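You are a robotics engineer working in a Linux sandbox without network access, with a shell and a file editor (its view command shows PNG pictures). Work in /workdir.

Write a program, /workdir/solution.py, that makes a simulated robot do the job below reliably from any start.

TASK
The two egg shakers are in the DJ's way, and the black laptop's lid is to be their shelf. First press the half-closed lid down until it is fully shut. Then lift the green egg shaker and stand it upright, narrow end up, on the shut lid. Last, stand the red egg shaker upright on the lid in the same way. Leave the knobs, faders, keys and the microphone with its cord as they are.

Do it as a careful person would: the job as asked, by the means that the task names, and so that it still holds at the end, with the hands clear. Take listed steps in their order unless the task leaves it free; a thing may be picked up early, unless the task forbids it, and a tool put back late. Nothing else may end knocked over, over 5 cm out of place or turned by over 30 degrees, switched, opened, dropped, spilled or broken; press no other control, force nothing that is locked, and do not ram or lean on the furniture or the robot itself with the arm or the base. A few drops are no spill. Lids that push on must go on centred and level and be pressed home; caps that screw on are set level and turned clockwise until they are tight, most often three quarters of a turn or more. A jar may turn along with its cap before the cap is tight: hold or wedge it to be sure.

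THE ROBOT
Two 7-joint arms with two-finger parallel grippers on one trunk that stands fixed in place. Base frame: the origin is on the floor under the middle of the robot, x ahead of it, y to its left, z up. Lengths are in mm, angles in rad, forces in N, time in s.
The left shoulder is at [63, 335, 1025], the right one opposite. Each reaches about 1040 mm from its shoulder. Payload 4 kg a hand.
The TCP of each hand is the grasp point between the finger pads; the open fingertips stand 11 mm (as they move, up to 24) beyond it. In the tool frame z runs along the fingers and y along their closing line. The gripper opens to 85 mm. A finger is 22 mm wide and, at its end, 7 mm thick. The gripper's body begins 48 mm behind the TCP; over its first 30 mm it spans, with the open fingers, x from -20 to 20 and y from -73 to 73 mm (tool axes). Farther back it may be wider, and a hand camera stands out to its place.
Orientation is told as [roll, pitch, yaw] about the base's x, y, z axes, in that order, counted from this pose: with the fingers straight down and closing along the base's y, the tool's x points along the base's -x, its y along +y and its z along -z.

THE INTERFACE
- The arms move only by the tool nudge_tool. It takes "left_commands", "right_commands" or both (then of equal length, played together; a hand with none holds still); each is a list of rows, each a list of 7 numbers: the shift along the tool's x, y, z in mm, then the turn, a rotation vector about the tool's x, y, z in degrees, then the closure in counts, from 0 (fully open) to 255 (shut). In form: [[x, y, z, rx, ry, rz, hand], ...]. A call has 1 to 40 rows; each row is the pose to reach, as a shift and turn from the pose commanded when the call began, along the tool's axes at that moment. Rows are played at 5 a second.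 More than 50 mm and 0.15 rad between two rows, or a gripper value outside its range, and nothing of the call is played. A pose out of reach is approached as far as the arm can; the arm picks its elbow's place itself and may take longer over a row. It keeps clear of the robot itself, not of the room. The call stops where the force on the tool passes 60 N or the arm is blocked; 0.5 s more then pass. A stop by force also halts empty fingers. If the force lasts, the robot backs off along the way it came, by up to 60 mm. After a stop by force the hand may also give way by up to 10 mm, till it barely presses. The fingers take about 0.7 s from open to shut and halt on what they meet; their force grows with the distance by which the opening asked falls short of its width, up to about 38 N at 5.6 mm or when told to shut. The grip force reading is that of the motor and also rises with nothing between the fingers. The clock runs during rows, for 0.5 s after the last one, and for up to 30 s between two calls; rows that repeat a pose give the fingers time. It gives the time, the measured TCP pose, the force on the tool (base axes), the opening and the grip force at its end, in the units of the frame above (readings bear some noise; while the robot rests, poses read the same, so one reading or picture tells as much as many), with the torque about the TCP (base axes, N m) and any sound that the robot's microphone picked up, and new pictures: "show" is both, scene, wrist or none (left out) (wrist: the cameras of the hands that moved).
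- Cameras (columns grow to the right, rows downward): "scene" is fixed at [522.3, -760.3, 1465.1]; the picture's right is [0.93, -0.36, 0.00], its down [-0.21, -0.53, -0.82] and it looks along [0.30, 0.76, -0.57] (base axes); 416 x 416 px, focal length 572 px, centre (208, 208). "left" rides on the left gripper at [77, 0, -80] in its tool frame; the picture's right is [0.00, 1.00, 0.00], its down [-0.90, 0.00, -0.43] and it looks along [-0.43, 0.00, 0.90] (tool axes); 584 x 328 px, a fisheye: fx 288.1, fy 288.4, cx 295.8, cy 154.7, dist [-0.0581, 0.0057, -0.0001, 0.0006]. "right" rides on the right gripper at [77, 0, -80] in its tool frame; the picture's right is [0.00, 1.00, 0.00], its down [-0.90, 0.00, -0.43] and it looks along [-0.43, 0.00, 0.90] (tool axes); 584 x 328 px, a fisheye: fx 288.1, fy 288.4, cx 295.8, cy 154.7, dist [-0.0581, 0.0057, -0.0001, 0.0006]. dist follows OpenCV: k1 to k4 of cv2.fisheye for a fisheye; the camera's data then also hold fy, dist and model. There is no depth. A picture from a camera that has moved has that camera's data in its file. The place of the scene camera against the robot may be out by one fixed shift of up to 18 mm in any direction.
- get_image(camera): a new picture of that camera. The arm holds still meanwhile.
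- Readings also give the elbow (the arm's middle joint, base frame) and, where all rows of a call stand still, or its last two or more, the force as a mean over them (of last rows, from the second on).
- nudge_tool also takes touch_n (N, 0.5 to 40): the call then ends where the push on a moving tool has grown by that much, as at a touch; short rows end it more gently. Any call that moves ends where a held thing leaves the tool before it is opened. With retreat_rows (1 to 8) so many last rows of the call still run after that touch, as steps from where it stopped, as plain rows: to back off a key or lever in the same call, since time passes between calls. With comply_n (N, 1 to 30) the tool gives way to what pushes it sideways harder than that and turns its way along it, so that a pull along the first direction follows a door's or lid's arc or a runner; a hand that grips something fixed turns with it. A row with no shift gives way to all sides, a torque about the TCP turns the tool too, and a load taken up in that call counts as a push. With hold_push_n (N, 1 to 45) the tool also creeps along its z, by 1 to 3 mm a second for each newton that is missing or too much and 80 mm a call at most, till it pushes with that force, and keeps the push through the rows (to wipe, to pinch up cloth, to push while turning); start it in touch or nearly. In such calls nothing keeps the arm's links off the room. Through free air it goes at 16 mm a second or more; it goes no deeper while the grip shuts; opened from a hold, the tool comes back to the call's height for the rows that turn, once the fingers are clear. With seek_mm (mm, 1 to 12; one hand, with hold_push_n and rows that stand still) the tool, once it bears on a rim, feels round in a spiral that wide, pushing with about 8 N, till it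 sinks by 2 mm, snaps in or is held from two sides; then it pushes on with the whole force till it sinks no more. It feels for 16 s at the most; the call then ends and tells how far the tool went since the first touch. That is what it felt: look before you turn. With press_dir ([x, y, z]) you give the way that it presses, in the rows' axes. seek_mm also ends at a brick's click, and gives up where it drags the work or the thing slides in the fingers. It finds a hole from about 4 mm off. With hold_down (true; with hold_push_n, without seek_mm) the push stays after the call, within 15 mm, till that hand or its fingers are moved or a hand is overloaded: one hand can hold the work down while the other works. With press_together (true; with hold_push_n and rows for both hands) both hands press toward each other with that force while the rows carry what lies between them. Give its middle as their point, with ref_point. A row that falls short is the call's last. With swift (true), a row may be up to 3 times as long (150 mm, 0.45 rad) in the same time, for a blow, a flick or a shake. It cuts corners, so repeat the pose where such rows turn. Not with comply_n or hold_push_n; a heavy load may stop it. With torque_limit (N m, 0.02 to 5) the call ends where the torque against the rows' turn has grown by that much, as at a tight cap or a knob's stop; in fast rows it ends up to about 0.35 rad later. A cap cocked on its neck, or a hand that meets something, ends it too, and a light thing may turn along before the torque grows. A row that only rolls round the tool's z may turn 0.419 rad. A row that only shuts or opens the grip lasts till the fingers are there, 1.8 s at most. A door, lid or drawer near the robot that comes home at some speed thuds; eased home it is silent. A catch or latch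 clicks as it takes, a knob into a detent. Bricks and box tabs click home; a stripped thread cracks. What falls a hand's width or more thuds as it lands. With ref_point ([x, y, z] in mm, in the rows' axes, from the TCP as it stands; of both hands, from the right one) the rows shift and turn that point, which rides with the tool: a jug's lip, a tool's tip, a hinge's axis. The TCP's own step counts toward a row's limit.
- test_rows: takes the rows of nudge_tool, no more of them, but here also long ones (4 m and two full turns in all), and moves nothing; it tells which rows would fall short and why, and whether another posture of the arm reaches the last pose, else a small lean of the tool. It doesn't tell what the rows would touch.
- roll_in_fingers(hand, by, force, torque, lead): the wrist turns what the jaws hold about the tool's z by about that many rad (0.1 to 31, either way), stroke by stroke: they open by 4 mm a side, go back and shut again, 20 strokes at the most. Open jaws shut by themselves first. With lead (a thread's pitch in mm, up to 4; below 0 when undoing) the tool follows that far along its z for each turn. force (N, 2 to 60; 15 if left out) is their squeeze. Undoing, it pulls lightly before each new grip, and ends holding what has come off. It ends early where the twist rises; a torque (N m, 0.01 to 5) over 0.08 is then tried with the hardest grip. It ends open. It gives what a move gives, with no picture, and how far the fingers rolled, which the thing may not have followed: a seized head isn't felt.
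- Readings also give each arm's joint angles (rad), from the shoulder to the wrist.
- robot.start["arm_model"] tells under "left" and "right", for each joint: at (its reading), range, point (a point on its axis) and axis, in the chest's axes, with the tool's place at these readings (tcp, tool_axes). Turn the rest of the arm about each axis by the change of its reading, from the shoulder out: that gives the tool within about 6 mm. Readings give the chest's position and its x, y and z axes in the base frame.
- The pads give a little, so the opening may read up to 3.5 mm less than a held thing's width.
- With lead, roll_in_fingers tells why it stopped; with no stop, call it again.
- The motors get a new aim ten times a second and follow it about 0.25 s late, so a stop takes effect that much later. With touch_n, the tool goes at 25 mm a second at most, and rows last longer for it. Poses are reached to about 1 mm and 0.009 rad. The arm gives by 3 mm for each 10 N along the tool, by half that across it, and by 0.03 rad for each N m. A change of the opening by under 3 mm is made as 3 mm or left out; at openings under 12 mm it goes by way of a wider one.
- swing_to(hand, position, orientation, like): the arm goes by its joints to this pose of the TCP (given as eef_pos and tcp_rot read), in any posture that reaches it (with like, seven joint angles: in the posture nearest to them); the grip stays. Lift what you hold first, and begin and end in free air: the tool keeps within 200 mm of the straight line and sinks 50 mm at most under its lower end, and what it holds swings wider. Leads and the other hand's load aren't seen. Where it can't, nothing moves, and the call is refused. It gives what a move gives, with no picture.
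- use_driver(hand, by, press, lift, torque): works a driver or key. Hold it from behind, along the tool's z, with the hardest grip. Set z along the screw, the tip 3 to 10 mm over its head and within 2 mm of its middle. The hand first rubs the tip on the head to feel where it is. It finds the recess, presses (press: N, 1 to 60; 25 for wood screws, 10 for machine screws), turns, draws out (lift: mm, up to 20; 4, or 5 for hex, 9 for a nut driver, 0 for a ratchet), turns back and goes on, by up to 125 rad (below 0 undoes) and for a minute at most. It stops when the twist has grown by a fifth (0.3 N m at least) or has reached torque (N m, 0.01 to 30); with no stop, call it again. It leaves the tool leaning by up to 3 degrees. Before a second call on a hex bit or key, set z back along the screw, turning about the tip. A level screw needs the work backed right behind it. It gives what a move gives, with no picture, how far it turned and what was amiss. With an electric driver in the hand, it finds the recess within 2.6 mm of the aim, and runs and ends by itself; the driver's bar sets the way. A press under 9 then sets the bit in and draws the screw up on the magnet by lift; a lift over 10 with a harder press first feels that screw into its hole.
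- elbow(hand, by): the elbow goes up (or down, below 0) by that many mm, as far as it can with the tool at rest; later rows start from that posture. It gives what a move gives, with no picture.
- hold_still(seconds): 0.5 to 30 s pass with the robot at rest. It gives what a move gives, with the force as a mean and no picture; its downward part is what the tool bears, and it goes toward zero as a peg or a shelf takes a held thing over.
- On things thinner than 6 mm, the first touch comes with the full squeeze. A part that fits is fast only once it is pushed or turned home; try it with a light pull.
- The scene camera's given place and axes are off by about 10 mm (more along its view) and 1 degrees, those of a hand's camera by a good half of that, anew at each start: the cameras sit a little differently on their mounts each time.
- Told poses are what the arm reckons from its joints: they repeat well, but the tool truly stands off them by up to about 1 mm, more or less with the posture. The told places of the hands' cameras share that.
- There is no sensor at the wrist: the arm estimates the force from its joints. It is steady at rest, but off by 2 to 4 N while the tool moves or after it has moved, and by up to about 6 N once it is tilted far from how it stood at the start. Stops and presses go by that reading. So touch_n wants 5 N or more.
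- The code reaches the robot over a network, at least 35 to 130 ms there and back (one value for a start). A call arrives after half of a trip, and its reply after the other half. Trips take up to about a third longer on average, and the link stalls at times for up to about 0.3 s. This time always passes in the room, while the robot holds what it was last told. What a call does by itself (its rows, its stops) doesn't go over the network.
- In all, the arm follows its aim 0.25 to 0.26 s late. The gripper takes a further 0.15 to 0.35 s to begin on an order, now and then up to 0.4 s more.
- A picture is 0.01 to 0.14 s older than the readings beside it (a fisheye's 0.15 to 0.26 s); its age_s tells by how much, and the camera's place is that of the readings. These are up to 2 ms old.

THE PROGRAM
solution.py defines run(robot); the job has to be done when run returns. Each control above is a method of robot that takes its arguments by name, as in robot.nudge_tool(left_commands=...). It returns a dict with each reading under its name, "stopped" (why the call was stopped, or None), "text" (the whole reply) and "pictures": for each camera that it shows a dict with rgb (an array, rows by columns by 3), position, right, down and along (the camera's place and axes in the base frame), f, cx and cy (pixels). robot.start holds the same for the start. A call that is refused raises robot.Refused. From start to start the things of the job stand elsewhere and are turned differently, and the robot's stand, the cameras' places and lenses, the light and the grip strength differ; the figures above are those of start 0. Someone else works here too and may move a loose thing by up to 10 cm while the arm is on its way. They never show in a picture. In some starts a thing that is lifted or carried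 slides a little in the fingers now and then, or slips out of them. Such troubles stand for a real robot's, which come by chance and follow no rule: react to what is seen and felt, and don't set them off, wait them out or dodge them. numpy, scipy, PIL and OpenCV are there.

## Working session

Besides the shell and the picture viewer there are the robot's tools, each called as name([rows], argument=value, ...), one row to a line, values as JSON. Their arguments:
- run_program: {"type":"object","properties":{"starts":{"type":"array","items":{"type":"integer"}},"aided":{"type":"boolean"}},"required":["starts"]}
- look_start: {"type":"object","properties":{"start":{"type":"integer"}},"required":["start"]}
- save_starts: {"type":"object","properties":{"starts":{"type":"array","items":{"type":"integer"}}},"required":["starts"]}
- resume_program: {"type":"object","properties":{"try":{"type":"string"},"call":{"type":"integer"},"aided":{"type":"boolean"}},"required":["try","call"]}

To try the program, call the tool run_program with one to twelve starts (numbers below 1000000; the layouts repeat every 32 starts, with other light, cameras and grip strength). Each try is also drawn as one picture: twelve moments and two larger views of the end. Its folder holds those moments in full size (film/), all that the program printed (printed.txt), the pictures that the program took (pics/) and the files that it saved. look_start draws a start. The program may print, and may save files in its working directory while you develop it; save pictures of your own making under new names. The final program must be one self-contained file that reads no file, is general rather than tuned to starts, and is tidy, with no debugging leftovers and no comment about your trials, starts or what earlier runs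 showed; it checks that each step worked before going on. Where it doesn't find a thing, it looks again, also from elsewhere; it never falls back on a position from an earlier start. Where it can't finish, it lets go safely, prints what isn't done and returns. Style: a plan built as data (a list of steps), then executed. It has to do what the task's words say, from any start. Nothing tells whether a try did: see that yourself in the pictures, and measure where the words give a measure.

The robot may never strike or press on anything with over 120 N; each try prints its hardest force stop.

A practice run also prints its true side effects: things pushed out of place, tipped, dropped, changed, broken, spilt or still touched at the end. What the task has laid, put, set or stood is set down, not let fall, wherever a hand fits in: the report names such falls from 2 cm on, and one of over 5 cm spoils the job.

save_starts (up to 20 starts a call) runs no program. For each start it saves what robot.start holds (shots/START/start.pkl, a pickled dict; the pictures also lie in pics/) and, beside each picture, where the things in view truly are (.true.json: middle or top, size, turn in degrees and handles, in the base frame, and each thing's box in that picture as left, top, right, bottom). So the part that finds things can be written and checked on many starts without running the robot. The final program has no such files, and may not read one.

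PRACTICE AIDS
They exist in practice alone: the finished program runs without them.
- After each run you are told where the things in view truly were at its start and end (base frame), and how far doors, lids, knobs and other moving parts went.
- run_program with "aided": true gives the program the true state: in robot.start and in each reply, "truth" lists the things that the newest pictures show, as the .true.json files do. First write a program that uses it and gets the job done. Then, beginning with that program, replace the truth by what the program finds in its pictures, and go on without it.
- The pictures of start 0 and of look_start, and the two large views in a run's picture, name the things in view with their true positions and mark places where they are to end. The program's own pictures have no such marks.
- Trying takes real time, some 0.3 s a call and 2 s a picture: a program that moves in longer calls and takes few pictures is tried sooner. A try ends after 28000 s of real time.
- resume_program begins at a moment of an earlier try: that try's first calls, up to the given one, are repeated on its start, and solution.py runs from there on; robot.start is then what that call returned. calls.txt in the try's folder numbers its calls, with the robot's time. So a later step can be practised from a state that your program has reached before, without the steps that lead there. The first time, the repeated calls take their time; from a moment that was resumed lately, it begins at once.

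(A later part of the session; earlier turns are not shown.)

```bash
cd /workdir; mkdir -p dev; cat > dev/summ.py <<'E'
import pickle, json, numpy as np, cv2
for i in range(32):
    s=pickle.load(open(f'shots/{i}/start.pkl','rb'))
    th={}
    for c in ['scene','left','right']:
        for t in json.load(open(f'shots/{i}/pics/000_{c}.true.json'))['things']:
            th[(t['name'],tuple(t['centre']))]=t
    print('==',i,'L',s['left_eef_pos'],s['left_tcp_rot'],'R',s['right_eef_pos'],s['right_tcp_rot'],'cam',s['pictures']['scene']['position'],s['pictures']['scene']['f'], s['pictures']['scene']['rgb'].shape,s['chest position'])
    for (n,c),t in th.items():
        if 'mixer' in n: continue
        print('   ',{k:v for k,v in t.items() if k not in('box','moves','tilt')})
E
python3 dev/summ.py
cat > dev/mont.py <<'E'
import pickle, numpy as np, cv2
for b in range(0,32,12):
    ims=[]
    for i in range(b,b+12):
        if i<32:
            s=pickle.load(open(f'shots/{i}/start.pkl','rb'))
            im=s['pictures']['scene']['rgb'][:,:,::-1].copy()
            im=cv2.resize(im,(416,416))
            cv2.putText(im,str(i),(5,25),0,0.9,(0,255,255),2)
        else: im=np.zeros((416,416,3),np.uint8)
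        ims.append(im)
    cv2.imwrite(f'dev/m{b}.png',np.vstack([np.hstack(ims[r*4:r*4+4]) for r in range(3)]))
E
python3 dev/mont.py
```

```text
== 0 L [499.0, 334.7, 1083.5] [-0.002, -0.002, 0.002] R [442.1, -317.1, 1083.1] [0.0, -0.002, -0.002] cam [ 522.3 -760.3 1465.1] 571.5 (416, 416, 3) [-0.0, 0.1, 1024.7]
    {'name': 'laptop lid', 'centre': [913.0, -52.0, 885.0], 'handles': [[843.0, -121.0, 942.0]], 'axis': [-0.71, 0.71, 0.0], 'pivot': [984.0, 20.0, 824.0], 'now': 30.0, 'shut_open': [0.0, 116.0]}
    {'name': 'egg shaker', 'centre': [626.0, -139.0, 879.0], 'size': [42.0, 42.0, 56.0], 'yaw': 31.0, 'foot_top_z': [851.0, 907.0]}
    {'name': 'laptop', 'centre': [902.0, -62.0, 810.0], 'size': [362.0, 236.0, 20.0], 'yaw': -45.0, 'foot_top_z': [800.0, 820.0]}
    {'name': 'egg shaker', 'centre': [832.0, -322.0, 879.0], 'size': [42.0, 42.0, 56.0], 'yaw': 119.0, 'foot_top_z': [851.0, 907.0]}
== 1 L [366.9, 84.3, 1262.5] [0.0, 0.0, 0.0] R [486.8, -241.5, 1074.7] [0.0, 0.0, 0.0] cam [ 578.  -614.4 1647.2] 430.3 (416, 416, 3) [-0.1, 0.1, 1024.6]
    {'name': 'laptop lid', 'centre': [948.0, -16.0, 885.0], 'handles': [[878.0, -86.0, 942.0]], 'axis': [-0.71, 0.71, 0.0], 'pivot': [1020.0, 55.0, 824.0], 'now': 30.0, 'shut_open': [0.0, 116.0]}
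    {'name': 'egg shaker', 'centre': [682.0, -88.0, 879.0], 'size': [42.0, 42.0, 56.0], 'yaw': 42.0, 'foot_top_z': [851.0, 907.0]}
    {'name': 'laptop', 'centre': [938.0, -27.0, 810.0], 'size': [362.0, 236.0, 20.0], 'yaw': -45.0, 'foot_top_z': [800.0, 820.0]}
    {'name': 'egg shaker', 'centre': [870.0, -297.0, 879.0], 'size': [42.0, 42.0, 56.0], 'yaw': -19.0, 'foot_top_z': [851.0, 907.0]}
    {'name': 'microphone yoke', 'centre': [439.0, 48.0, 1234.0], 'handles': [[421.0, 56.0, 1259.0]], 'axis': [0.0, 0.0, 1.0], 'pivot': [421.0, 56.0, 1306.0], 'now': 0.0, 'shut_open': [-60.0, 60.0]}
    {'name': 'broadcast microphone', 'centre': [407.0, 25.0, 1203.0], 'handles': [[397.0, 1.0, 1206.0]], 'axis': [-0.92, 0.4, 0.0], 'pivot': [421.0, 56.0, 1198.0], 'now': -0.0, 'shut_open': [-40.0, 30.0]}
    {'name': 'microphone boom arm', 'centre': [521.0, 195.0, 1334.0], 'handles': [[509.0, 177.0, 1349.0]], 'axis': [0.0, 0.0, 1.0], 'pivot': [742.0, 499.0, 1395.0], 'now': -0.0, 'shut_open': [-22.0, 25.0]}
    {'name': 'controller left play key', 'centre': [574.0, -171.0, 837.0], 'handles': [[574.0, -171.0, 839.0]], 'axis': [0.0, 0.0, -1.0], 'now': -0.0, 'shut_open': [0.0, 2.0]}
    {'name': 'controller left cue key', 'centre': [593.0, -190.0, 837.0], 'handles': [[593.0, -190.0, 839.0]], 'axis': [0.0, 0.0, -1.0], 'now': -0.0, 'shut_open': [0.0, 2.0]}
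    {'name': 'controller left sync key', 'centre': [612.0, -209.0, 837.0], 'handles': [[612.0, -209.0, 839.0]], 'axis': [0.0, 0.0, -1.0], 'now': -0.0, 'shut_open': [0.0, 2.0]}
    {'name': 'controller left pad one', 'centre': [595.0, -149.0, 837.0], 'handles': [[595.0, -149.0, 839.0]], 'axis': [0.0, 0.0, -1.0], 'now': -0.0, 'shut_open': [0.0, 2.0]}
    {'name': 'controller left pad two', 'centre': [611.0, -165.0, 837.0], 'handles': [[611.0, -165.0, 839.0]], 'axis': [0.0, 0.0, -1.0], 'now': -0.0, 'shut_open': [0.0, 2.0]}
    {'name': 'controller left pad three', 'centre': [627.0, -180.0, 837.0], 'handles': [[627.0, -180.0, 839.0]], 'axis': [0.0, 0.0, -1.0], 'now': -0.0, 'shut_open': [0.0, 2.0]}
    {'name': 'controller left pad four', 'centre': [643.0, -195.0, 837.0], 'handles': [[643.0, -195.0, 839.0]], 'axis': [0.0, 0.0, -1.0], 'now': -0.0, 'shut_open': [0.0, 2.0]}
    {'name': 'controller left tempo slider', 'centre': [656.0, -213.0, 843.0], 'handles': [[656.0, -213.0, 844.0]], 'axis': [0.7, 0.71, 0.0], 'now': 20.0, 'shut_open': [0.0, 40.0]}
    {'name': 'controller crossfader', 'centre': [686.0, -283.0, 843.0], 'handles': [[686.0, -283.0, 844.0]], 'axis': [0.71, -0.7, 0.0], 'now': 22.0, 'shut_open': [0.0, 44.0]}
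== 2 L [530.8, 117.3, 1091.5] [0.0, 0.0, 0.0] R [386.2, -250.6, 1176.5] [0.0, -0.002, 0.0] cam [ 498.5 -712.7 1524.2] 456.7 (416, 416, 3) [-0.0, -0.0, 1024.9]
    {'name': 'laptop lid', 'centre': [989.0, -33.0, 884.0], 'handles': [[919.0, -103.0, 940.0]], 'axis': [-0.7, 0.71, 0.0], 'pivot': [1062.0, 38.0, 824.0], 'now': 29.3, 'shut_open': [0.0, 116.0]}
    {'name': 'egg shaker', 'centre': [671.0, -161.0, 879.0], 'size': [42.0, 42.0, 56.0], 'yaw': 35.0, 'foot_top_z': [851.0, 907.0]}
    {'name': 'laptop', 'centre': [979.0, -43.0, 810.0], 'size': [362.0, 236.0, 20.0], 'yaw': -45.0, 'foot_top_z': [800.0, 820.0]}
    {'name': 'egg shaker', 'centre': [815.0, -346.0, 879.0], 'size': [42.0, 42.0, 56.0], 'yaw': 143.0, 'foot_top_z': [851.0, 907.0]}
    {'name': 'microphone yoke', 'centre': [404.0, 12.0, 1234.0], 'handles': [[385.0, 20.0, 1259.0]], 'axis': [0.0, 0.0, 1.0], 'pivot': [385.0, 20.0, 1306.0], 'now': 0.0, 'shut_open': [-60.0, 60.0]}
    {'name': 'microphone boom arm', 'centre': [486.0, 159.0, 1334.0], 'handles': [[473.0, 142.0, 1349.0]], 'axis': [0.0, 0.0, 1.0], 'pivot': [707.0, 464.0, 1395.0], 'now': -0.0, 'shut_open': [-22.0, 25.0]}
== 3 L [364.5, 93.7, 1053.2] [0.0, 0.0, 0.0] R [468.6, -351.7, 1112.2] [0.0, -0.002, 0.002] cam [ 361.3 -697.2 1433.3] 571.5 (416, 416, 3) [-0.1, 0.1, 1024.8]
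    {'name': 'laptop lid', 'centre': [987.0, -19.0, 884.0], 'handles': [[920.0, -92.0, 940.0]], 'axis': [-0.74, 0.68, 0.0], 'pivot': [1056.0, 56.0, 824.0], 'now': 29.3, 'shut_open': [0.0, 116.0]}
    {'name': 'egg shaker', 'centre': [647.0, -169.0, 879.0], 'size': [42.0, 42.0, 56.0], 'yaw': 52.0, 'foot_top_z': [851.0, 907.0]}
    {'name': 'laptop', 'centre': [977.0, -30.0, 810.0], 'size': [362.0, 236.0, 20.0], 'yaw': -42.0, 'foot_top_z': [800.0, 820.0]}
    {'name': 'egg shaker', 'centre': [832.0, -322.0, 879.0], 'size': [42.0, 42.0, 56.0], 'yaw': 149.0, 'foot_top_z': [851.0, 907.0]}
    {'name': 'jog wheel cover', 'centre': [452.0, 20.0, 800.0], 'size': [120.0, 111.0, 1.0], 'yaw': 110.0, 'foot_top_z': [800.0, 801.0]}
    {'name': 'twist tie', 'centre': [543.0, 124.0, 802.0], 'size': [51.0, 60.0, 6.0], 'yaw': -135.0, 'foot_top_z': [799.0, 805.0]}
    {'name': 'controller left sync key', 'centre': [577.0, -244.0, 837.0], 'handles': [[577.0, -244.0, 839.0]], 'axis': [0.0, 0.0, -1.0], 'now': -0.0, 'shut_open': [0.0, 2.0]}
    {'name': 'controller left cue key', 'centre': [558.0, -225.0, 837.0], 'handles': [[558.0, -225.0, 839.0]], 'axis': [0.0, 0.0, -1.0], 'now': -0.0, 'shut_open': [0.0, 2.0]}
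    {'name': 'controller left play key', 'centre': [538.0, -206.0, 837.0], 'handles': [[538.0, -206.0, 839.0]], 'axis': [0.0, 0.0, -1.0], 'now': -0.0, 'shut_open': [0.0, 2.0]}
    {'name': 'controller left tempo slider', 'centre': [621.0, -248.0, 843.0], 'handles': [[621.0, -248.0, 844.0]], 'axis': [0.7, 0.71, 0.0], 'now': 20.0, 'shut_open': [0.0, 40.0]}
    {'name': 'controller crossfader', 'centre': [650.0, -318.0, 843.0], 'handles': [[650.0, -318.0, 844.0]], 'axis': [0.71, -0.7, 0.0], 'now': 22.0, 'shut_open': [0.0, 44.0]}
    {'name': 'jog wheel cover', 'centre': [455.0, -95.0, 800.0], 'size': [120.0, 111.0, 1.0], 'yaw': -153.0, 'foot_top_z': [800.0, 801.0]}
== 4 L [366.6, 82.5, 1182.1] [-0.005, 0.002, 0.003] R [470.1, -272.9, 1084.3] [0.0, -0.002, 0.001] cam [ 611.8 -770.6 1474.5] 571.5 (416, 416, 3) [0.2, 0.0, 1024.8]
    {'name': 'laptop lid', 'centre': [948.0, -87.0, 885.0], 'handles': [[878.0, -157.0, 942.0]], 'axis': [-0.71, 0.71, 0.0], 'pivot': [1020.0, -15.0, 824.0], 'now': 30.0, 'shut_open': [0.0, 116.0]}
    {'name': 'egg shaker', 'centre': [687.0, -170.0, 879.0], 'size': [42.0, 42.0, 56.0], 'yaw': -16.0, 'foot_top_z': [851.0, 907.0]}
    {'name': 'laptop', 'centre': [938.0, -97.0, 810.0], 'size': [362.0, 236.0, 20.0], 'yaw': -45.0, 'foot_top_z': [800.0, 820.0]}
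    {'name': 'egg shaker', 'centre': [855.0, -329.0, 879.0], 'size': [42.0, 42.0, 56.0], 'yaw': 59.0, 'foot_top_z': [851.0, 907.0]}
    {'name': 'broadcast microphone', 'centre': [407.0, -46.0, 1203.0], 'handles': [[397.0, -69.0, 1206.0]], 'axis': [-0.92, 0.4, 0.0], 'pivot': [421.0, -15.0, 1198.0], 'now': -0.0, 'shut_open': [-40.0, 30.0]}
    {'name': 'controller left play key', 'centre': [574.0, -242.0, 837.0], 'handles': [[574.0, -242.0, 839.0]], 'axis': [0.0, 0.0, -1.0], 'now': -0.0, 'shut_open': [0.0, 2.0]}
    {'name': 'controller left cue key', 'centre': [593.0, -261.0, 837.0], 'handles': [[593.0, -261.0, 839.0]], 'axis': [0.0, 0.0, -1.0], 'now': -0.0, 'shut_open': [0.0, 2.0]}
    {'name': 'controller left pad one', 'centre': [595.0, -220.0, 837.0], 'handles': [[595.0, -220.0, 839.0]], 'axis': [0.0, 0.0, -1.0], 'now': -0.0, 'shut_open': [0.0, 2.0]}
    {'name': 'controller left sync key', 'centre': [612.0, -280.0, 837.0], 'handles': [[612.0, -280.0, 839.0]], 'axis': [0.0, 0.0, -1.0], 'now': -0.0, 'shut_open': [0.0, 2.0]}
    {'name': 'controller left pad two', 'centre': [611.0, -235.0, 837.0], 'handles': [[611.0, -235.0, 839.0]], 'axis': [0.0, 0.0, -1.0], 'now': -0.0, 'shut_open': [0.0, 2.0]}
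    {'name': 'controller left pad three', 'centre': [627.0, -251.0, 837.0], 'handles': [[627.0, -251.0, 839.0]], 'axis': [0.0, 0.0, -1.0], 'now': -0.0, 'shut_open': [0.0, 2.0]}
    {'name': 'controller left pad four', 'centre': [643.0, -266.0, 837.0], 'handles': [[643.0, -266.0, 839.0]], 'axis': [0.0, 0.0, -1.0], 'now': -0.0, 'shut_open': [0.0, 2.0]}
    {'name': 'controller left tempo slider', 'centre': [656.0, -283.0, 843.0], 'handles': [[656.0, -283.0, 844.0]], 'axis': [0.7, 0.71, 0.0], 'now': 20.0, 'shut_open': [0.0, 40.0]}
    {'name': 'jog wheel cover', 'centre': [491.0, -130.0, 800.0], 'size': [120.0, 111.0, 1.0], 'yaw': -153.0, 'foot_top_z': [800.0, 801.0]}
    {'name': 'left jog wheel', 'centre': [684.0, -186.0, 844.0], 'handles': [[713.0, -214.0, 851.0]], 'axis': [0.0, 0.0, -1.0], 'pivot': [684.0, -186.0, 836.0], 'now': -0.0, 'shut_open': [0.0, 360.0]}
    {'name': 'controller crossfader', 'centre': [686.0, -353.0, 843.0], 'handles': [[686.0, -353.0, 844.0]], 'axis': [0.71, -0.7, 0.0], 'now': 22.0, 'shut_open': [0.0, 44.0]}
== 5 L [369.3, 70.6, 1182.2] [0.0, 0.0, 0.0] R [393.0, -238.1, 1127.7] [0.002, -0.002, -0.002] cam [ 267.2 -508.2 1570. ] 571.5 (416, 416, 3) [0.0, 0.0, 1024.8]
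    {'name': 'laptop lid', 'centre': [983.0, -52.0, 885.0], 'handles': [[914.0, -122.0, 942.0]], 'axis': [-0.71, 0.71, 0.0], 'pivot': [1055.0, 20.0, 824.0], 'now': 30.0, 'shut_open': [0.0, 116.0]}
    {'name': 'egg shaker', 'centre': [737.0, -133.0, 879.0], 'size': [42.0, 42.0, 56.0], 'yaw': -111.0, 'foot_top_z': [851.0, 907.0]}
    {'name': 'laptop', 'centre': [973.0, -62.0, 810.0], 'size': [362.0, 236.0, 20.0], 'yaw': -45.0, 'foot_top_z': [800.0, 820.0]}
    {'name': 'egg shaker', 'centre': [880.0, -294.0, 879.0], 'size': [42.0, 42.0, 56.0], 'yaw': -45.0, 'foot_top_z': [851.0, 907.0]}
    {'name': 'broadcast microphone', 'centre': [443.0, -11.0, 1203.0], 'handles': [[433.0, -34.0, 1206.0]], 'axis': [-0.92, 0.4, 0.0], 'pivot': [456.0, 20.0, 1198.0], 'now': -0.0, 'shut_open': [-40.0, 30.0]}
    {'name': 'controller left play key', 'centre': [609.0, -207.0, 837.0], 'handles': [[609.0, -207.0, 839.0]], 'axis': [0.0, 0.0, -1.0], 'now': -0.0, 'shut_open': [0.0, 2.0]}
    {'name': 'controller left cue key', 'centre': [628.0, -225.0, 837.0], 'handles': [[628.0, -225.0, 839.0]], 'axis': [0.0, 0.0, -1.0], 'now': -0.0, 'shut_open': [0.0, 2.0]}
    {'name': 'controller left pad one', 'centre': [631.0, -184.0, 837.0], 'handles': [[631.0, -184.0, 839.0]], 'axis': [0.0, 0.0, -1.0], 'now': -0.0, 'shut_open': [0.0, 2.0]}
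    {'name': 'jog wheel cover', 'centre': [526.0, -95.0, 800.0], 'size': [120.0, 111.0, 1.0], 'yaw': -153.0, 'foot_top_z': [800.0, 801.0]}
    {'name': 'controller left sync key', 'centre': [648.0, -244.0, 837.0], 'handles': [[648.0, -244.0, 839.0]], 'axis': [0.0, 0.0, -1.0], 'now': -0.0, 'shut_open': [0.0, 2.0]}
    {'name': 'controller left pad two', 'centre': [646.0, -200.0, 837.0], 'handles': [[646.0, -200.0, 839.0]], 'axis': [0.0, 0.0, -1.0], 'now': -0.0, 'shut_open': [0.0, 2.0]}
    {'name': 'controller left pad three', 'centre': [662.0, -215.0, 837.0], 'handles': [[662.0, -215.0, 839.0]], 'axis': [0.0, 0.0, -1.0], 'now': -0.0, 'shut_open': [0.0, 2.0]}
    {'name': 'controller left pad four', 'centre': [678.0, -231.0, 837.0], 'handles': [[678.0, -231.0, 839.0]], 'axis': [0.0, 0.0, -1.0], 'now': -0.0, 'shut_open': [0.0, 2.0]}
    {'name': 'controller left tempo slider', 'centre': [691.0, -248.0, 843.0], 'handles': [[691.0, -248.0, 844.0]], 'axis': [0.7, 0.71, 0.0], 'now': 20.0, 'shut_open': [0.0, 40.0]}
    {'name': 'jog wheel cover', 'centre': [522.0, 20.0, 800.0], 'size': [120.0, 111.0, 1.0], 'yaw': 110.0, 'foot_top_z': [800.0, 801.0]}
== 6 L [443.6, 122.3, 1102.2] [0.0, 0.0, 0.003] R [389.5, -243.9, 1148.7] [-0.002, -0.002, -0.002] cam [1018.7 -527.6 1621.2] 409.9 (416, 416, 3) [-0.0, 0.1, 1024.9]
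    {'name': 'laptop lid', 'centre': [983.0, -52.0, 885.0], 'handles': [[914.0, -121.0, 942.0]], 'axis': [-0.71, 0.71, 0.0], 'pivot': [1055.0, 20.0, 824.0], 'now': 30.0, 'shut_open': [0.0, 116.0]}
    {'name': 'egg shaker', 'centre': [715.0, -134.0, 879.0], 'size': [42.0, 42.0, 56.0], 'yaw': 40.0, 'foot_top_z': [851.0, 907.0]}
    {'name': 'laptop', 'centre': [973.0, -62.0, 810.0], 'size': [362.0, 236.0, 20.0], 'yaw': -45.0, 'foot_top_z': [800.0, 820.0]}
    {'name': 'egg shaker', 'centre': [878.0, -341.0, 879.0], 'size': [42.0, 42.0, 56.0], 'yaw': -140.0, 'foot_top_z': [851.0, 907.0]}
    {'name': 'broadcast microphone', 'centre': [445.0, -12.0, 1203.0], 'handles': [[435.0, -36.0, 1206.0]], 'axis': [-0.92, 0.39, 0.0], 'pivot': [458.0, 19.0, 1198.0], 'now': 0.2, 'shut_open': [-40.0, 30.0]}
    {'name': 'microphone yoke', 'centre': [477.0, 11.0, 1234.0], 'handles': [[458.0, 19.0, 1259.0]], 'axis': [0.0, 0.0, 1.0], 'pivot': [458.0, 19.0, 1306.0], 'now': 0.1, 'shut_open': [-60.0, 60.0]}
    {'name': 'jog wheel cover', 'centre': [522.0, 20.0, 800.0], 'size': [120.0, 111.0, 1.0], 'yaw': 110.0, 'foot_top_z': [800.0, 801.0]}
    {'name': 'twist tie', 'centre': [613.0, 124.0, 802.0], 'size': [51.0, 60.0, 6.0], 'yaw': -135.0, 'foot_top_z': [799.0, 805.0]}
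== 7 L [362.4, 102.0, 1052.3] [0.0, 0.0, 0.0] R [445.9, -310.8, 1123.3] [0.0, -0.002, 0.002] cam [1130.7 -230.8 1638.8] 435.3 (416, 416, 3) [0.1, -0.1, 1024.8]
    {'name': 'laptop lid', 'centre': [913.0, -52.0, 885.0], 'handles': [[843.0, -121.0, 942.0]], 'axis': [-0.71, 0.71, 0.0], 'pivot': [984.0, 20.0, 824.0], 'now': 30.0, 'shut_open': [0.0, 116.0]}
    {'name': 'egg shaker', 'centre': [631.0, -138.0, 879.0], 'size': [42.0, 42.0, 56.0], 'yaw': -3.0, 'foot_top_z': [851.0, 907.0]}
    {'name': 'laptop', 'centre': [902.0, -62.0, 810.0], 'size': [362.0, 236.0, 20.0], 'yaw': -45.0, 'foot_top_z': [800.0, 820.0]}
    {'name': 'egg shaker', 'centre': [842.0, -316.0, 879.0], 'size': [42.0, 42.0, 56.0], 'yaw': -65.0, 'foot_top_z': [851.0, 907.0]}
    {'name': 'broadcast microphone', 'centre': [372.0, -11.0, 1203.0], 'handles': [[362.0, -34.0, 1206.0]], 'axis': [-0.92, 0.4, 0.0], 'pivot': [385.0, 20.0, 1198.0], 'now': -0.0, 'shut_open': [-40.0, 30.0]}
    {'name': 'microphone yoke', 'centre': [404.0, 12.0, 1234.0], 'handles': [[385.0, 20.0, 1259.0]], 'axis': [0.0, 0.0, 1.0], 'pivot': [385.0, 20.0, 1306.0], 'now': 0.0, 'shut_open': [-60.0, 60.0]}
< truncated lines 92-292 >
...42.0, 56.0], 'yaw': -5.0, 'foot_top_z': [851.0, 907.0]}
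    {'name': 'broadcast microphone', 'centre': [407.0, -46.0, 1203.0], 'handles': [[397.0, -69.0, 1206.0]], 'axis': [-0.92, 0.4, 0.0], 'pivot': [421.0, -15.0, 1198.0], 'now': -0.0, 'shut_open': [-40.0, 30.0]}
    {'name': 'microphone yoke', 'centre': [439.0, -23.0, 1234.0], 'handles': [[421.0, -15.0, 1259.0]], 'axis': [0.0, 0.0, 1.0], 'pivot': [421.0, -15.0, 1306.0], 'now': 0.0, 'shut_open': [-60.0, 60.0]}
    {'name': 'microphone boom arm', 'centre': [521.0, 124.0, 1334.0], 'handles': [[509.0, 107.0, 1349.0]], 'axis': [0.0, 0.0, 1.0], 'pivot': [742.0, 429.0, 1395.0], 'now': -0.0, 'shut_open': [-22.0, 25.0]}
    {'name': 'controller left play key', 'centre': [574.0, -242.0, 837.0], 'handles': [[574.0, -242.0, 839.0]], 'axis': [0.0, 0.0, -1.0], 'now': -0.0, 'shut_open': [0.0, 2.0]}
    {'name': 'controller left cue key', 'centre': [593.0, -261.0, 837.0], 'handles': [[593.0, -261.0, 839.0]], 'axis': [0.0, 0.0, -1.0], 'now': -0.0, 'shut_open': [0.0, 2.0]}
    {'name': 'controller left sync key', 'centre': [612.0, -280.0, 837.0], 'handles': [[612.0, -280.0, 839.0]], 'axis': [0.0, 0.0, -1.0], 'now': -0.0, 'shut_open': [0.0, 2.0]}
    {'name': 'controller left pad one', 'centre': [595.0, -220.0, 837.0], 'handles': [[595.0, -220.0, 839.0]], 'axis': [0.0, 0.0, -1.0], 'now': -0.0, 'shut_open': [0.0, 2.0]}
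    {'name': 'controller left pad two', 'centre': [611.0, -235.0, 837.0], 'handles': [[611.0, -235.0, 839.0]], 'axis': [0.0, 0.0, -1.0], 'now': -0.0, 'shut_open': [0.0, 2.0]}
    {'name': 'controller left pad three', 'centre': [627.0, -251.0, 837.0], 'handles': [[627.0, -251.0, 839.0]], 'axis': [0.0, 0.0, -1.0], 'now': -0.0, 'shut_open': [0.0, 2.0]}
    {'name': 'controller left pad four', 'centre': [643.0, -266.0, 837.0], 'handles': [[643.0, -266.0, 839.0]], 'axis': [0.0, 0.0, -1.0], 'now': -0.0, 'shut_open': [0.0, 2.0]}
    {'name': 'controller left tempo slider', 'centre': [656.0, -283.0, 843.0], 'handles': [[656.0, -283.0, 844.0]], 'axis': [0.7, 0.71, 0.0], 'now': 20.0, 'shut_open': [0.0, 40.0]}
== 26 L [526.4, 134.2, 1115.6] [-0.002, 0.0, 0.0] R [420.3, -345.1, 1145.2] [0.0, 0.0, 0.0] cam [ 708.2 -799.9 1439.9] 437.5 (416, 416, 3) [0.0, -0.1, 1024.9]
    {'name': 'laptop lid', 'centre': [913.0, -52.0, 885.0], 'handles': [[843.0, -122.0, 942.0]], 'axis': [-0.71, 0.71, 0.0], 'pivot': [984.0, 20.0, 824.0], 'now': 30.0, 'shut_open': [0.0, 116.0]}
    {'name': 'egg shaker', 'centre': [649.0, -151.0, 879.0], 'size': [42.0, 42.0, 56.0], 'yaw': -135.0, 'foot_top_z': [851.0, 907.0]}
    {'name': 'laptop', 'centre': [902.0, -62.0, 810.0], 'size': [362.0, 236.0, 20.0], 'yaw': -45.0, 'foot_top_z': [800.0, 820.0]}
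    {'name': 'egg shaker', 'centre': [819.0, -342.0, 879.0], 'size': [42.0, 42.0, 56.0], 'yaw': 128.0, 'foot_top_z': [851.0, 907.0]}
    {'name': 'microphone yoke', 'centre': [404.0, 12.0, 1234.0], 'handles': [[385.0, 20.0, 1259.0]], 'axis': [0.0, 0.0, 1.0], 'pivot': [385.0, 20.0, 1306.0], 'now': 0.0, 'shut_open': [-60.0, 60.0]}
    {'name': 'broadcast microphone', 'centre': [372.0, -11.0, 1203.0], 'handles': [[362.0, -34.0, 1206.0]], 'axis': [-0.92, 0.4, 0.0], 'pivot': [385.0, 20.0, 1198.0], 'now': -0.0, 'shut_open': [-40.0, 30.0]}
== 27 L [359.3, 111.2, 1167.7] [0.0, 0.0, 0.002] R [407.8, -213.0, 1149.0] [-0.002, 0.0, 0.0] cam [ 618.5 -780.6 1431.9] 398.8 (416, 416, 3) [-0.1, 0.2, 1024.8]
    {'name': 'laptop lid', 'centre': [983.0, -52.0, 885.0], 'handles': [[914.0, -121.0, 942.0]], 'axis': [-0.71, 0.71, 0.0], 'pivot': [1055.0, 20.0, 824.0], 'now': 30.0, 'shut_open': [0.0, 116.0]}
    {'name': 'egg shaker', 'centre': [709.0, -175.0, 879.0], 'size': [42.0, 42.0, 56.0], 'yaw': -112.0, 'foot_top_z': [851.0, 907.0]}
    {'name': 'laptop', 'centre': [973.0, -62.0, 810.0], 'size': [362.0, 236.0, 20.0], 'yaw': -45.0, 'foot_top_z': [800.0, 820.0]}
    {'name': 'egg shaker', 'centre': [868.0, -295.0, 879.0], 'size': [42.0, 42.0, 56.0], 'yaw': 138.0, 'foot_top_z': [851.0, 907.0]}
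    {'name': 'broadcast microphone', 'centre': [443.0, -11.0, 1203.0], 'handles': [[433.0, -34.0, 1206.0]], 'axis': [-0.92, 0.4, 0.0], 'pivot': [456.0, 20.0, 1198.0], 'now': -0.0, 'shut_open': [-40.0, 30.0]}
    {'name': 'microphone yoke', 'centre': [475.0, 12.0, 1234.0], 'handles': [[456.0, 20.0, 1259.0]], 'axis': [0.0, 0.0, 1.0], 'pivot': [456.0, 20.0, 1306.0], 'now': 0.0, 'shut_open': [-60.0, 60.0]}
    {'name': 'microphone boom arm', 'centre': [557.0, 159.0, 1334.0], 'handles': [[544.0, 142.0, 1349.0]], 'axis': [0.0, 0.0, 1.0], 'pivot': [778.0, 464.0, 1395.0], 'now': -0.0, 'shut_open': [-22.0, 25.0]}
    {'name': 'controller left play key', 'centre': [609.0, -206.0, 837.0], 'handles': [[609.0, -206.0, 839.0]], 'axis': [0.0, 0.0, -1.0], 'now': -0.0, 'shut_open': [0.0, 2.0]}
    {'name': 'controller left cue key', 'centre': [628.0, -225.0, 837.0], 'handles': [[628.0, -225.0, 839.0]], 'axis': [0.0, 0.0, -1.0], 'now': -0.0, 'shut_open': [0.0, 2.0]}
    {'name': 'controller left pad one', 'centre': [631.0, -184.0, 837.0], 'handles': [[631.0, -184.0, 839.0]], 'axis': [0.0, 0.0, -1.0], 'now': -0.0, 'shut_open': [0.0, 2.0]}
    {'name': 'jog wheel cover', 'centre': [526.0, -95.0, 800.0], 'size': [120.0, 111.0, 1.0], 'yaw': -153.0, 'foot_top_z': [800.0, 801.0]}
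    {'name': 'controller left pad two', 'centre': [647.0, -200.0, 837.0], 'handles': [[647.0, -200.0, 839.0]], 'axis': [0.0, 0.0, -1.0], 'now': -0.0, 'shut_open': [0.0, 2.0]}
    {'name': 'controller left sync key', 'centre': [648.0, -244.0, 837.0], 'handles': [[648.0, -244.0, 839.0]], 'axis': [0.0, 0.0, -1.0], 'now': -0.0, 'shut_open': [0.0, 2.0]}
    {'name': 'controller left pad three', 'centre': [662.0, -215.0, 837.0], 'handles': [[662.0, -215.0, 839.0]], 'axis': [0.0, 0.0, -1.0], 'now': -0.0, 'shut_open': [0.0, 2.0]}
    {'name': 'jog wheel cover', 'centre': [522.0, 20.0, 800.0], 'size': [120.0, 111.0, 1.0], 'yaw': 110.0, 'foot_top_z': [800.0, 801.0]}
    {'name': 'controller left pad four', 'centre': [678.0, -231.0, 837.0], 'handles': [[678.0, -231.0, 839.0]], 'axis': [0.0, 0.0, -1.0], 'now': -0.0, 'shut_open': [0.0, 2.0]}
== 28 L [369.4, 71.1, 1182.1] [0.0, 0.0, 0.0] R [435.4, -325.1, 1075.4] [0.0, 0.0, 0.0] cam [ 950.6 -572.1 1627.4] 377.8 (416, 416, 3) [-0.0, 0.0, 1024.8]
    {'name': 'laptop lid', 'centre': [948.0, -87.0, 885.0], 'handles': [[878.0, -157.0, 942.0]], 'axis': [-0.71, 0.71, 0.0], 'pivot': [1020.0, -15.0, 824.0], 'now': 30.0, 'shut_open': [0.0, 116.0]}
    {'name': 'egg shaker', 'centre': [684.0, -186.0, 879.0], 'size': [42.0, 42.0, 56.0], 'yaw': -135.0, 'foot_top_z': [851.0, 907.0]}
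    {'name': 'laptop', 'centre': [938.0, -97.0, 810.0], 'size': [362.0, 236.0, 20.0], 'yaw': -45.0, 'foot_top_z': [800.0, 820.0]}
    {'name': 'egg shaker', 'centre': [881.0, -348.0, 879.0], 'size': [42.0, 42.0, 56.0], 'yaw': -50.0, 'foot_top_z': [851.0, 907.0]}
    {'name': 'broadcast microphone', 'centre': [407.0, -46.0, 1203.0], 'handles': [[397.0, -69.0, 1206.0]], 'axis': [-0.92, 0.4, 0.0], 'pivot': [421.0, -15.0, 1198.0], 'now': -0.0, 'shut_open': [-40.0, 30.0]}
    {'name': 'microphone yoke', 'centre': [439.0, -23.0, 1234.0], 'handles': [[421.0, -15.0, 1259.0]], 'axis': [0.0, 0.0, 1.0], 'pivot': [421.0, -15.0, 1306.0], 'now': 0.0, 'shut_open': [-60.0, 60.0]}
    {'name': 'microphone boom arm', 'centre': [521.0, 124.0, 1334.0], 'handles': [[509.0, 107.0, 1349.0]], 'axis': [0.0, 0.0, 1.0], 'pivot': [742.0, 429.0, 1395.0], 'now': -0.0, 'shut_open': [-22.0, 25.0]}
    {'name': 'controller left play key', 'centre': [574.0, -242.0, 837.0], 'handles': [[574.0, -242.0, 839.0]], 'axis': [0.0, 0.0, -1.0], 'now': -0.0, 'shut_open': [0.0, 2.0]}
    {'name': 'controller left cue key', 'centre': [593.0, -261.0, 837.0], 'handles': [[593.0, -261.0, 839.0]], 'axis': [0.0, 0.0, -1.0], 'now': -0.0, 'shut_open': [0.0, 2.0]}
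    {'name': 'controller left sync key', 'centre': [612.0, -280.0, 837.0], 'handles': [[612.0, -280.0, 839.0]], 'axis': [0.0, 0.0, -1.0], 'now': -0.0, 'shut_open': [0.0, 2.0]}
    {'name': 'controller left pad one', 'centre': [595.0, -220.0, 837.0], 'handles': [[595.0, -220.0, 839.0]], 'axis': [0.0, 0.0, -1.0], 'now': -0.0, 'shut_open': [0.0, 2.0]}
    {'name': 'controller left pad two', 'centre': [611.0, -235.0, 837.0], 'handles': [[611.0, -235.0, 839.0]], 'axis': [0.0, 0.0, -1.0], 'now': -0.0, 'shut_open': [0.0, 2.0]}
    {'name': 'controller left pad three', 'centre': [627.0, -251.0, 837.0], 'handles': [[627.0, -251.0, 839.0]], 'axis': [0.0, 0.0, -1.0], 'now': -0.0, 'shut_open': [0.0, 2.0]}
    {'name': 'controller left pad four', 'centre': [643.0, -266.0, 837.0], 'handles': [[643.0, -266.0, 839.0]], 'axis': [0.0, 0.0, -1.0], 'now': -0.0, 'shut_open': [0.0, 2.0]}
    {'name': 'controller left tempo slider', 'centre': [656.0, -283.0, 843.0], 'handles': [[656.0, -283.0, 844.0]], 'axis': [0.7, 0.71, 0.0], 'now': 20.0, 'shut_open': [0.0, 40.0]}
    {'name': 'jog wheel cover', 'centre': [491.0, -130.0, 800.0], 'size': [120.0, 111.0, 1.0], 'yaw': -153.0, 'foot_top_z': [800.0, 801.0]}
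== 29 L [371.1, 61.0, 1182.9] [-0.002, 0.002, 0.002] R [397.4, -231.2, 1154.1] [0.0, -0.002, 0.002] cam [ 371.7 -643.8 1564.4] 571.5 (416, 416, 3) [0.0, 0.1, 1025.0]
    {'name': 'laptop lid', 'centre': [1020.0, -91.0, 884.0], 'handles': [[938.0, -147.0, 940.0]], 'axis': [-0.56, 0.83, 0.0], 'pivot': [1105.0, -34.0, 824.0], 'now': 29.3, 'shut_open': [0.0, 116.0]}
    {'name': 'egg shaker', 'centre': [664.0, -180.0, 879.0], 'size': [42.0, 42.0, 56.0], 'yaw': -46.0, 'foot_top_z': [851.0, 907.0]}
    {'name': 'laptop', 'centre': [1008.0, -99.0, 810.0], 'size': [362.0, 236.0, 20.0], 'yaw': -56.0, 'foot_top_z': [800.0, 820.0]}
    {'name': 'egg shaker', 'centre': [837.0, -343.0, 879.0], 'size': [42.0, 42.0, 56.0], 'yaw': 24.0, 'foot_top_z': [851.0, 907.0]}
    {'name': 'broadcast microphone', 'centre': [407.0, -46.0, 1203.0], 'handles': [[397.0, -69.0, 1206.0]], 'axis': [-0.92, 0.4, 0.0], 'pivot': [421.0, -15.0, 1198.0], 'now': -0.0, 'shut_open': [-40.0, 30.0]}
    {'name': 'microphone yoke', 'centre': [439.0, -23.0, 1234.0], 'handles': [[421.0, -15.0, 1259.0]], 'axis': [0.0, 0.0, 1.0], 'pivot': [421.0, -15.0, 1306.0], 'now': 0.0, 'shut_open': [-60.0, 60.0]}
    {'name': 'controller left play key', 'centre': [574.0, -242.0, 837.0], 'handles': [[574.0, -242.0, 839.0]], 'axis': [0.0, 0.0, -1.0], 'now': -0.0, 'shut_open': [0.0, 2.0]}
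    {'name': 'controller left cue key', 'centre': [593.0, -261.0, 837.0], 'handles': [[593.0, -261.0, 839.0]], 'axis': [0.0, 0.0, -1.0], 'now': -0.0, 'shut_open': [0.0, 2.0]}
    {'name': 'controller left pad one', 'centre': [595.0, -220.0, 837.0], 'handles': [[595.0, -220.0, 839.0]], 'axis': [0.0, 0.0, -1.0], 'now': -0.0, 'shut_open': [0.0, 2.0]}
    {'name': 'jog wheel cover', 'centre': [491.0, -130.0, 800.0], 'size': [120.0, 111.0, 1.0], 'yaw': -153.0, 'foot_top_z': [800.0, 801.0]}
    {'name': 'controller left pad two', 'centre': [611.0, -235.0, 837.0], 'handles': [[611.0, -235.0, 839.0]], 'axis': [0.0, 0.0, -1.0], 'now': -0.0, 'shut_open': [0.0, 2.0]}
    {'name': 'controller left sync key', 'centre': [612.0, -280.0, 837.0], 'handles': [[612.0, -280.0, 839.0]], 'axis': [0.0, 0.0, -1.0], 'now': -0.0, 'shut_open': [0.0, 2.0]}
    {'name': 'controller left pad three', 'centre': [627.0, -251.0, 837.0], 'handles': [[627.0, -251.0, 839.0]], 'axis': [0.0, 0.0, -1.0], 'now': -0.0, 'shut_open': [0.0, 2.0]}
    {'name': 'controller left pad four', 'centre': [643.0, -266.0, 837.0], 'handles': [[643.0, -266.0, 839.0]], 'axis': [0.0, 0.0, -1.0], 'now': -0.0, 'shut_open': [0.0, 2.0]}
    {'name': 'jog wheel cover', 'centre': [487.0, -15.0, 800.0], 'size': [120.0, 111.0, 1.0], 'yaw': 110.0, 'foot_top_z': [800.0, 801.0]}
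== 30 L [535.2, 93.0, 1134.2] [0.0, 0.0, 0.0] R [472.7, -358.4, 1119.5] [0.0, -0.004, 0.002] cam [ 356.4 -708.8 1427.8] 458.0 (416, 416, 3) [-0.1, -0.1, 1024.8]
    {'name': 'laptop lid', 'centre': [913.0, -52.0, 885.0], 'handles': [[843.0, -122.0, 942.0]], 'axis': [-0.71, 0.71, 0.0], 'pivot': [984.0, 20.0, 824.0], 'now': 30.0, 'shut_open': [0.0, 116.0]}
    {'name': 'egg shaker', 'centre': [629.0, -161.0, 879.0], 'size': [42.0, 42.0, 56.0], 'yaw': 17.0, 'foot_top_z': [851.0, 907.0]}
    {'name': 'laptop', 'centre': [902.0, -62.0, 810.0], 'size': [362.0, 236.0, 20.0], 'yaw': -45.0, 'foot_top_z': [800.0, 820.0]}
    {'name': 'egg shaker', 'centre': [806.0, -339.0, 879.0], 'size': [42.0, 42.0, 56.0], 'yaw': -35.0, 'foot_top_z': [851.0, 907.0]}
    {'name': 'microphone yoke', 'centre': [404.0, 12.0, 1234.0], 'handles': [[385.0, 20.0, 1259.0]], 'axis': [0.0, 0.0, 1.0], 'pivot': [385.0, 20.0, 1306.0], 'now': 0.0, 'shut_open': [-60.0, 60.0]}
    {'name': 'broadcast microphone', 'centre': [372.0, -11.0, 1203.0], 'handles': [[362.0, -34.0, 1206.0]], 'axis': [-0.92, 0.4, 0.0], 'pivot': [385.0, 20.0, 1198.0], 'now': -0.0, 'shut_open': [-40.0, 30.0]}
    {'name': 'microphone boom arm', 'centre': [486.0, 159.0, 1334.0], 'handles': [[473.0, 142.0, 1349.0]], 'axis': [0.0, 0.0, 1.0], 'pivot': [707.0, 464.0, 1395.0], 'now': -0.0, 'shut_open': [-22.0, 25.0]}
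== 31 L [373.9, 335.3, 1129.3] [0.0, 0.0, 0.0] R [425.2, -390.0, 1153.7] [0.0, -0.002, 0.002] cam [ 854.3 -633.1 1668.1] 368.4 (416, 416, 3) [0.1, -0.1, 1024.7]
    {'name': 'laptop lid', 'centre': [913.0, -123.0, 885.0], 'handles': [[843.0, -192.0, 942.0]], 'axis': [-0.71, 0.71, 0.0], 'pivot': [984.0, -51.0, 824.0], 'now': 30.0, 'shut_open': [0.0, 116.0]}
    {'name': 'egg shaker', 'centre': [653.0, -250.0, 879.0], 'size': [42.0, 42.0, 56.0], 'yaw': 127.0, 'foot_top_z': [851.0, 907.0]}
    {'name': 'laptop', 'centre': [902.0, -133.0, 810.0], 'size': [362.0, 236.0, 20.0], 'yaw': -45.0, 'foot_top_z': [800.0, 820.0]}
    {'name': 'egg shaker', 'centre': [795.0, -397.0, 879.0], 'size': [42.0, 42.0, 56.0], 'yaw': -137.0, 'foot_top_z': [851.0, 907.0]}
    {'name': 'broadcast microphone', 'centre': [372.0, -81.0, 1203.0], 'handles': [[362.0, -105.0, 1206.0]], 'axis': [-0.92, 0.4, 0.0], 'pivot': [385.0, -50.0, 1198.0], 'now': -0.0, 'shut_open': [-40.0, 30.0]}
    {'name': 'microphone boom arm', 'centre': [486.0, 88.0, 1334.0], 'handles': [[473.0, 71.0, 1349.0]], 'axis': [0.0, 0.0, 1.0], 'pivot': [707.0, 393.0, 1395.0], 'now': -0.0, 'shut_open': [-22.0, 25.0]}
    {'name': 'microphone yoke', 'centre': [404.0, -58.0, 1234.0], 'handles': [[385.0, -50.0, 1259.0]], 'axis': [0.0, 0.0, 1.0], 'pivot': [385.0, -50.0, 1306.0], 'now': 0.0, 'shut_open': [-60.0, 60.0]}
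    {'name': 'controller left play key', 'centre': [538.0, -277.0, 837.0], 'handles': [[538.0, -277.0, 839.0]], 'axis': [0.0, 0.0, -1.0], 'now': -0.0, 'shut_open': [0.0, 2.0]}
    {'name': 'controller left cue key', 'centre': [558.0, -296.0, 837.0], 'handles': [[558.0, -296.0, 839.0]], 'axis': [0.0, 0.0, -1.0], 'now': -0.0, 'shut_open': [0.0, 2.0]}
    {'name': 'controller left sync key', 'centre': [577.0, -315.0, 837.0], 'handles': [[577.0, -315.0, 839.0]], 'axis': [0.0, 0.0, -1.0], 'now': -0.0, 'shut_open': [0.0, 2.0]}
```

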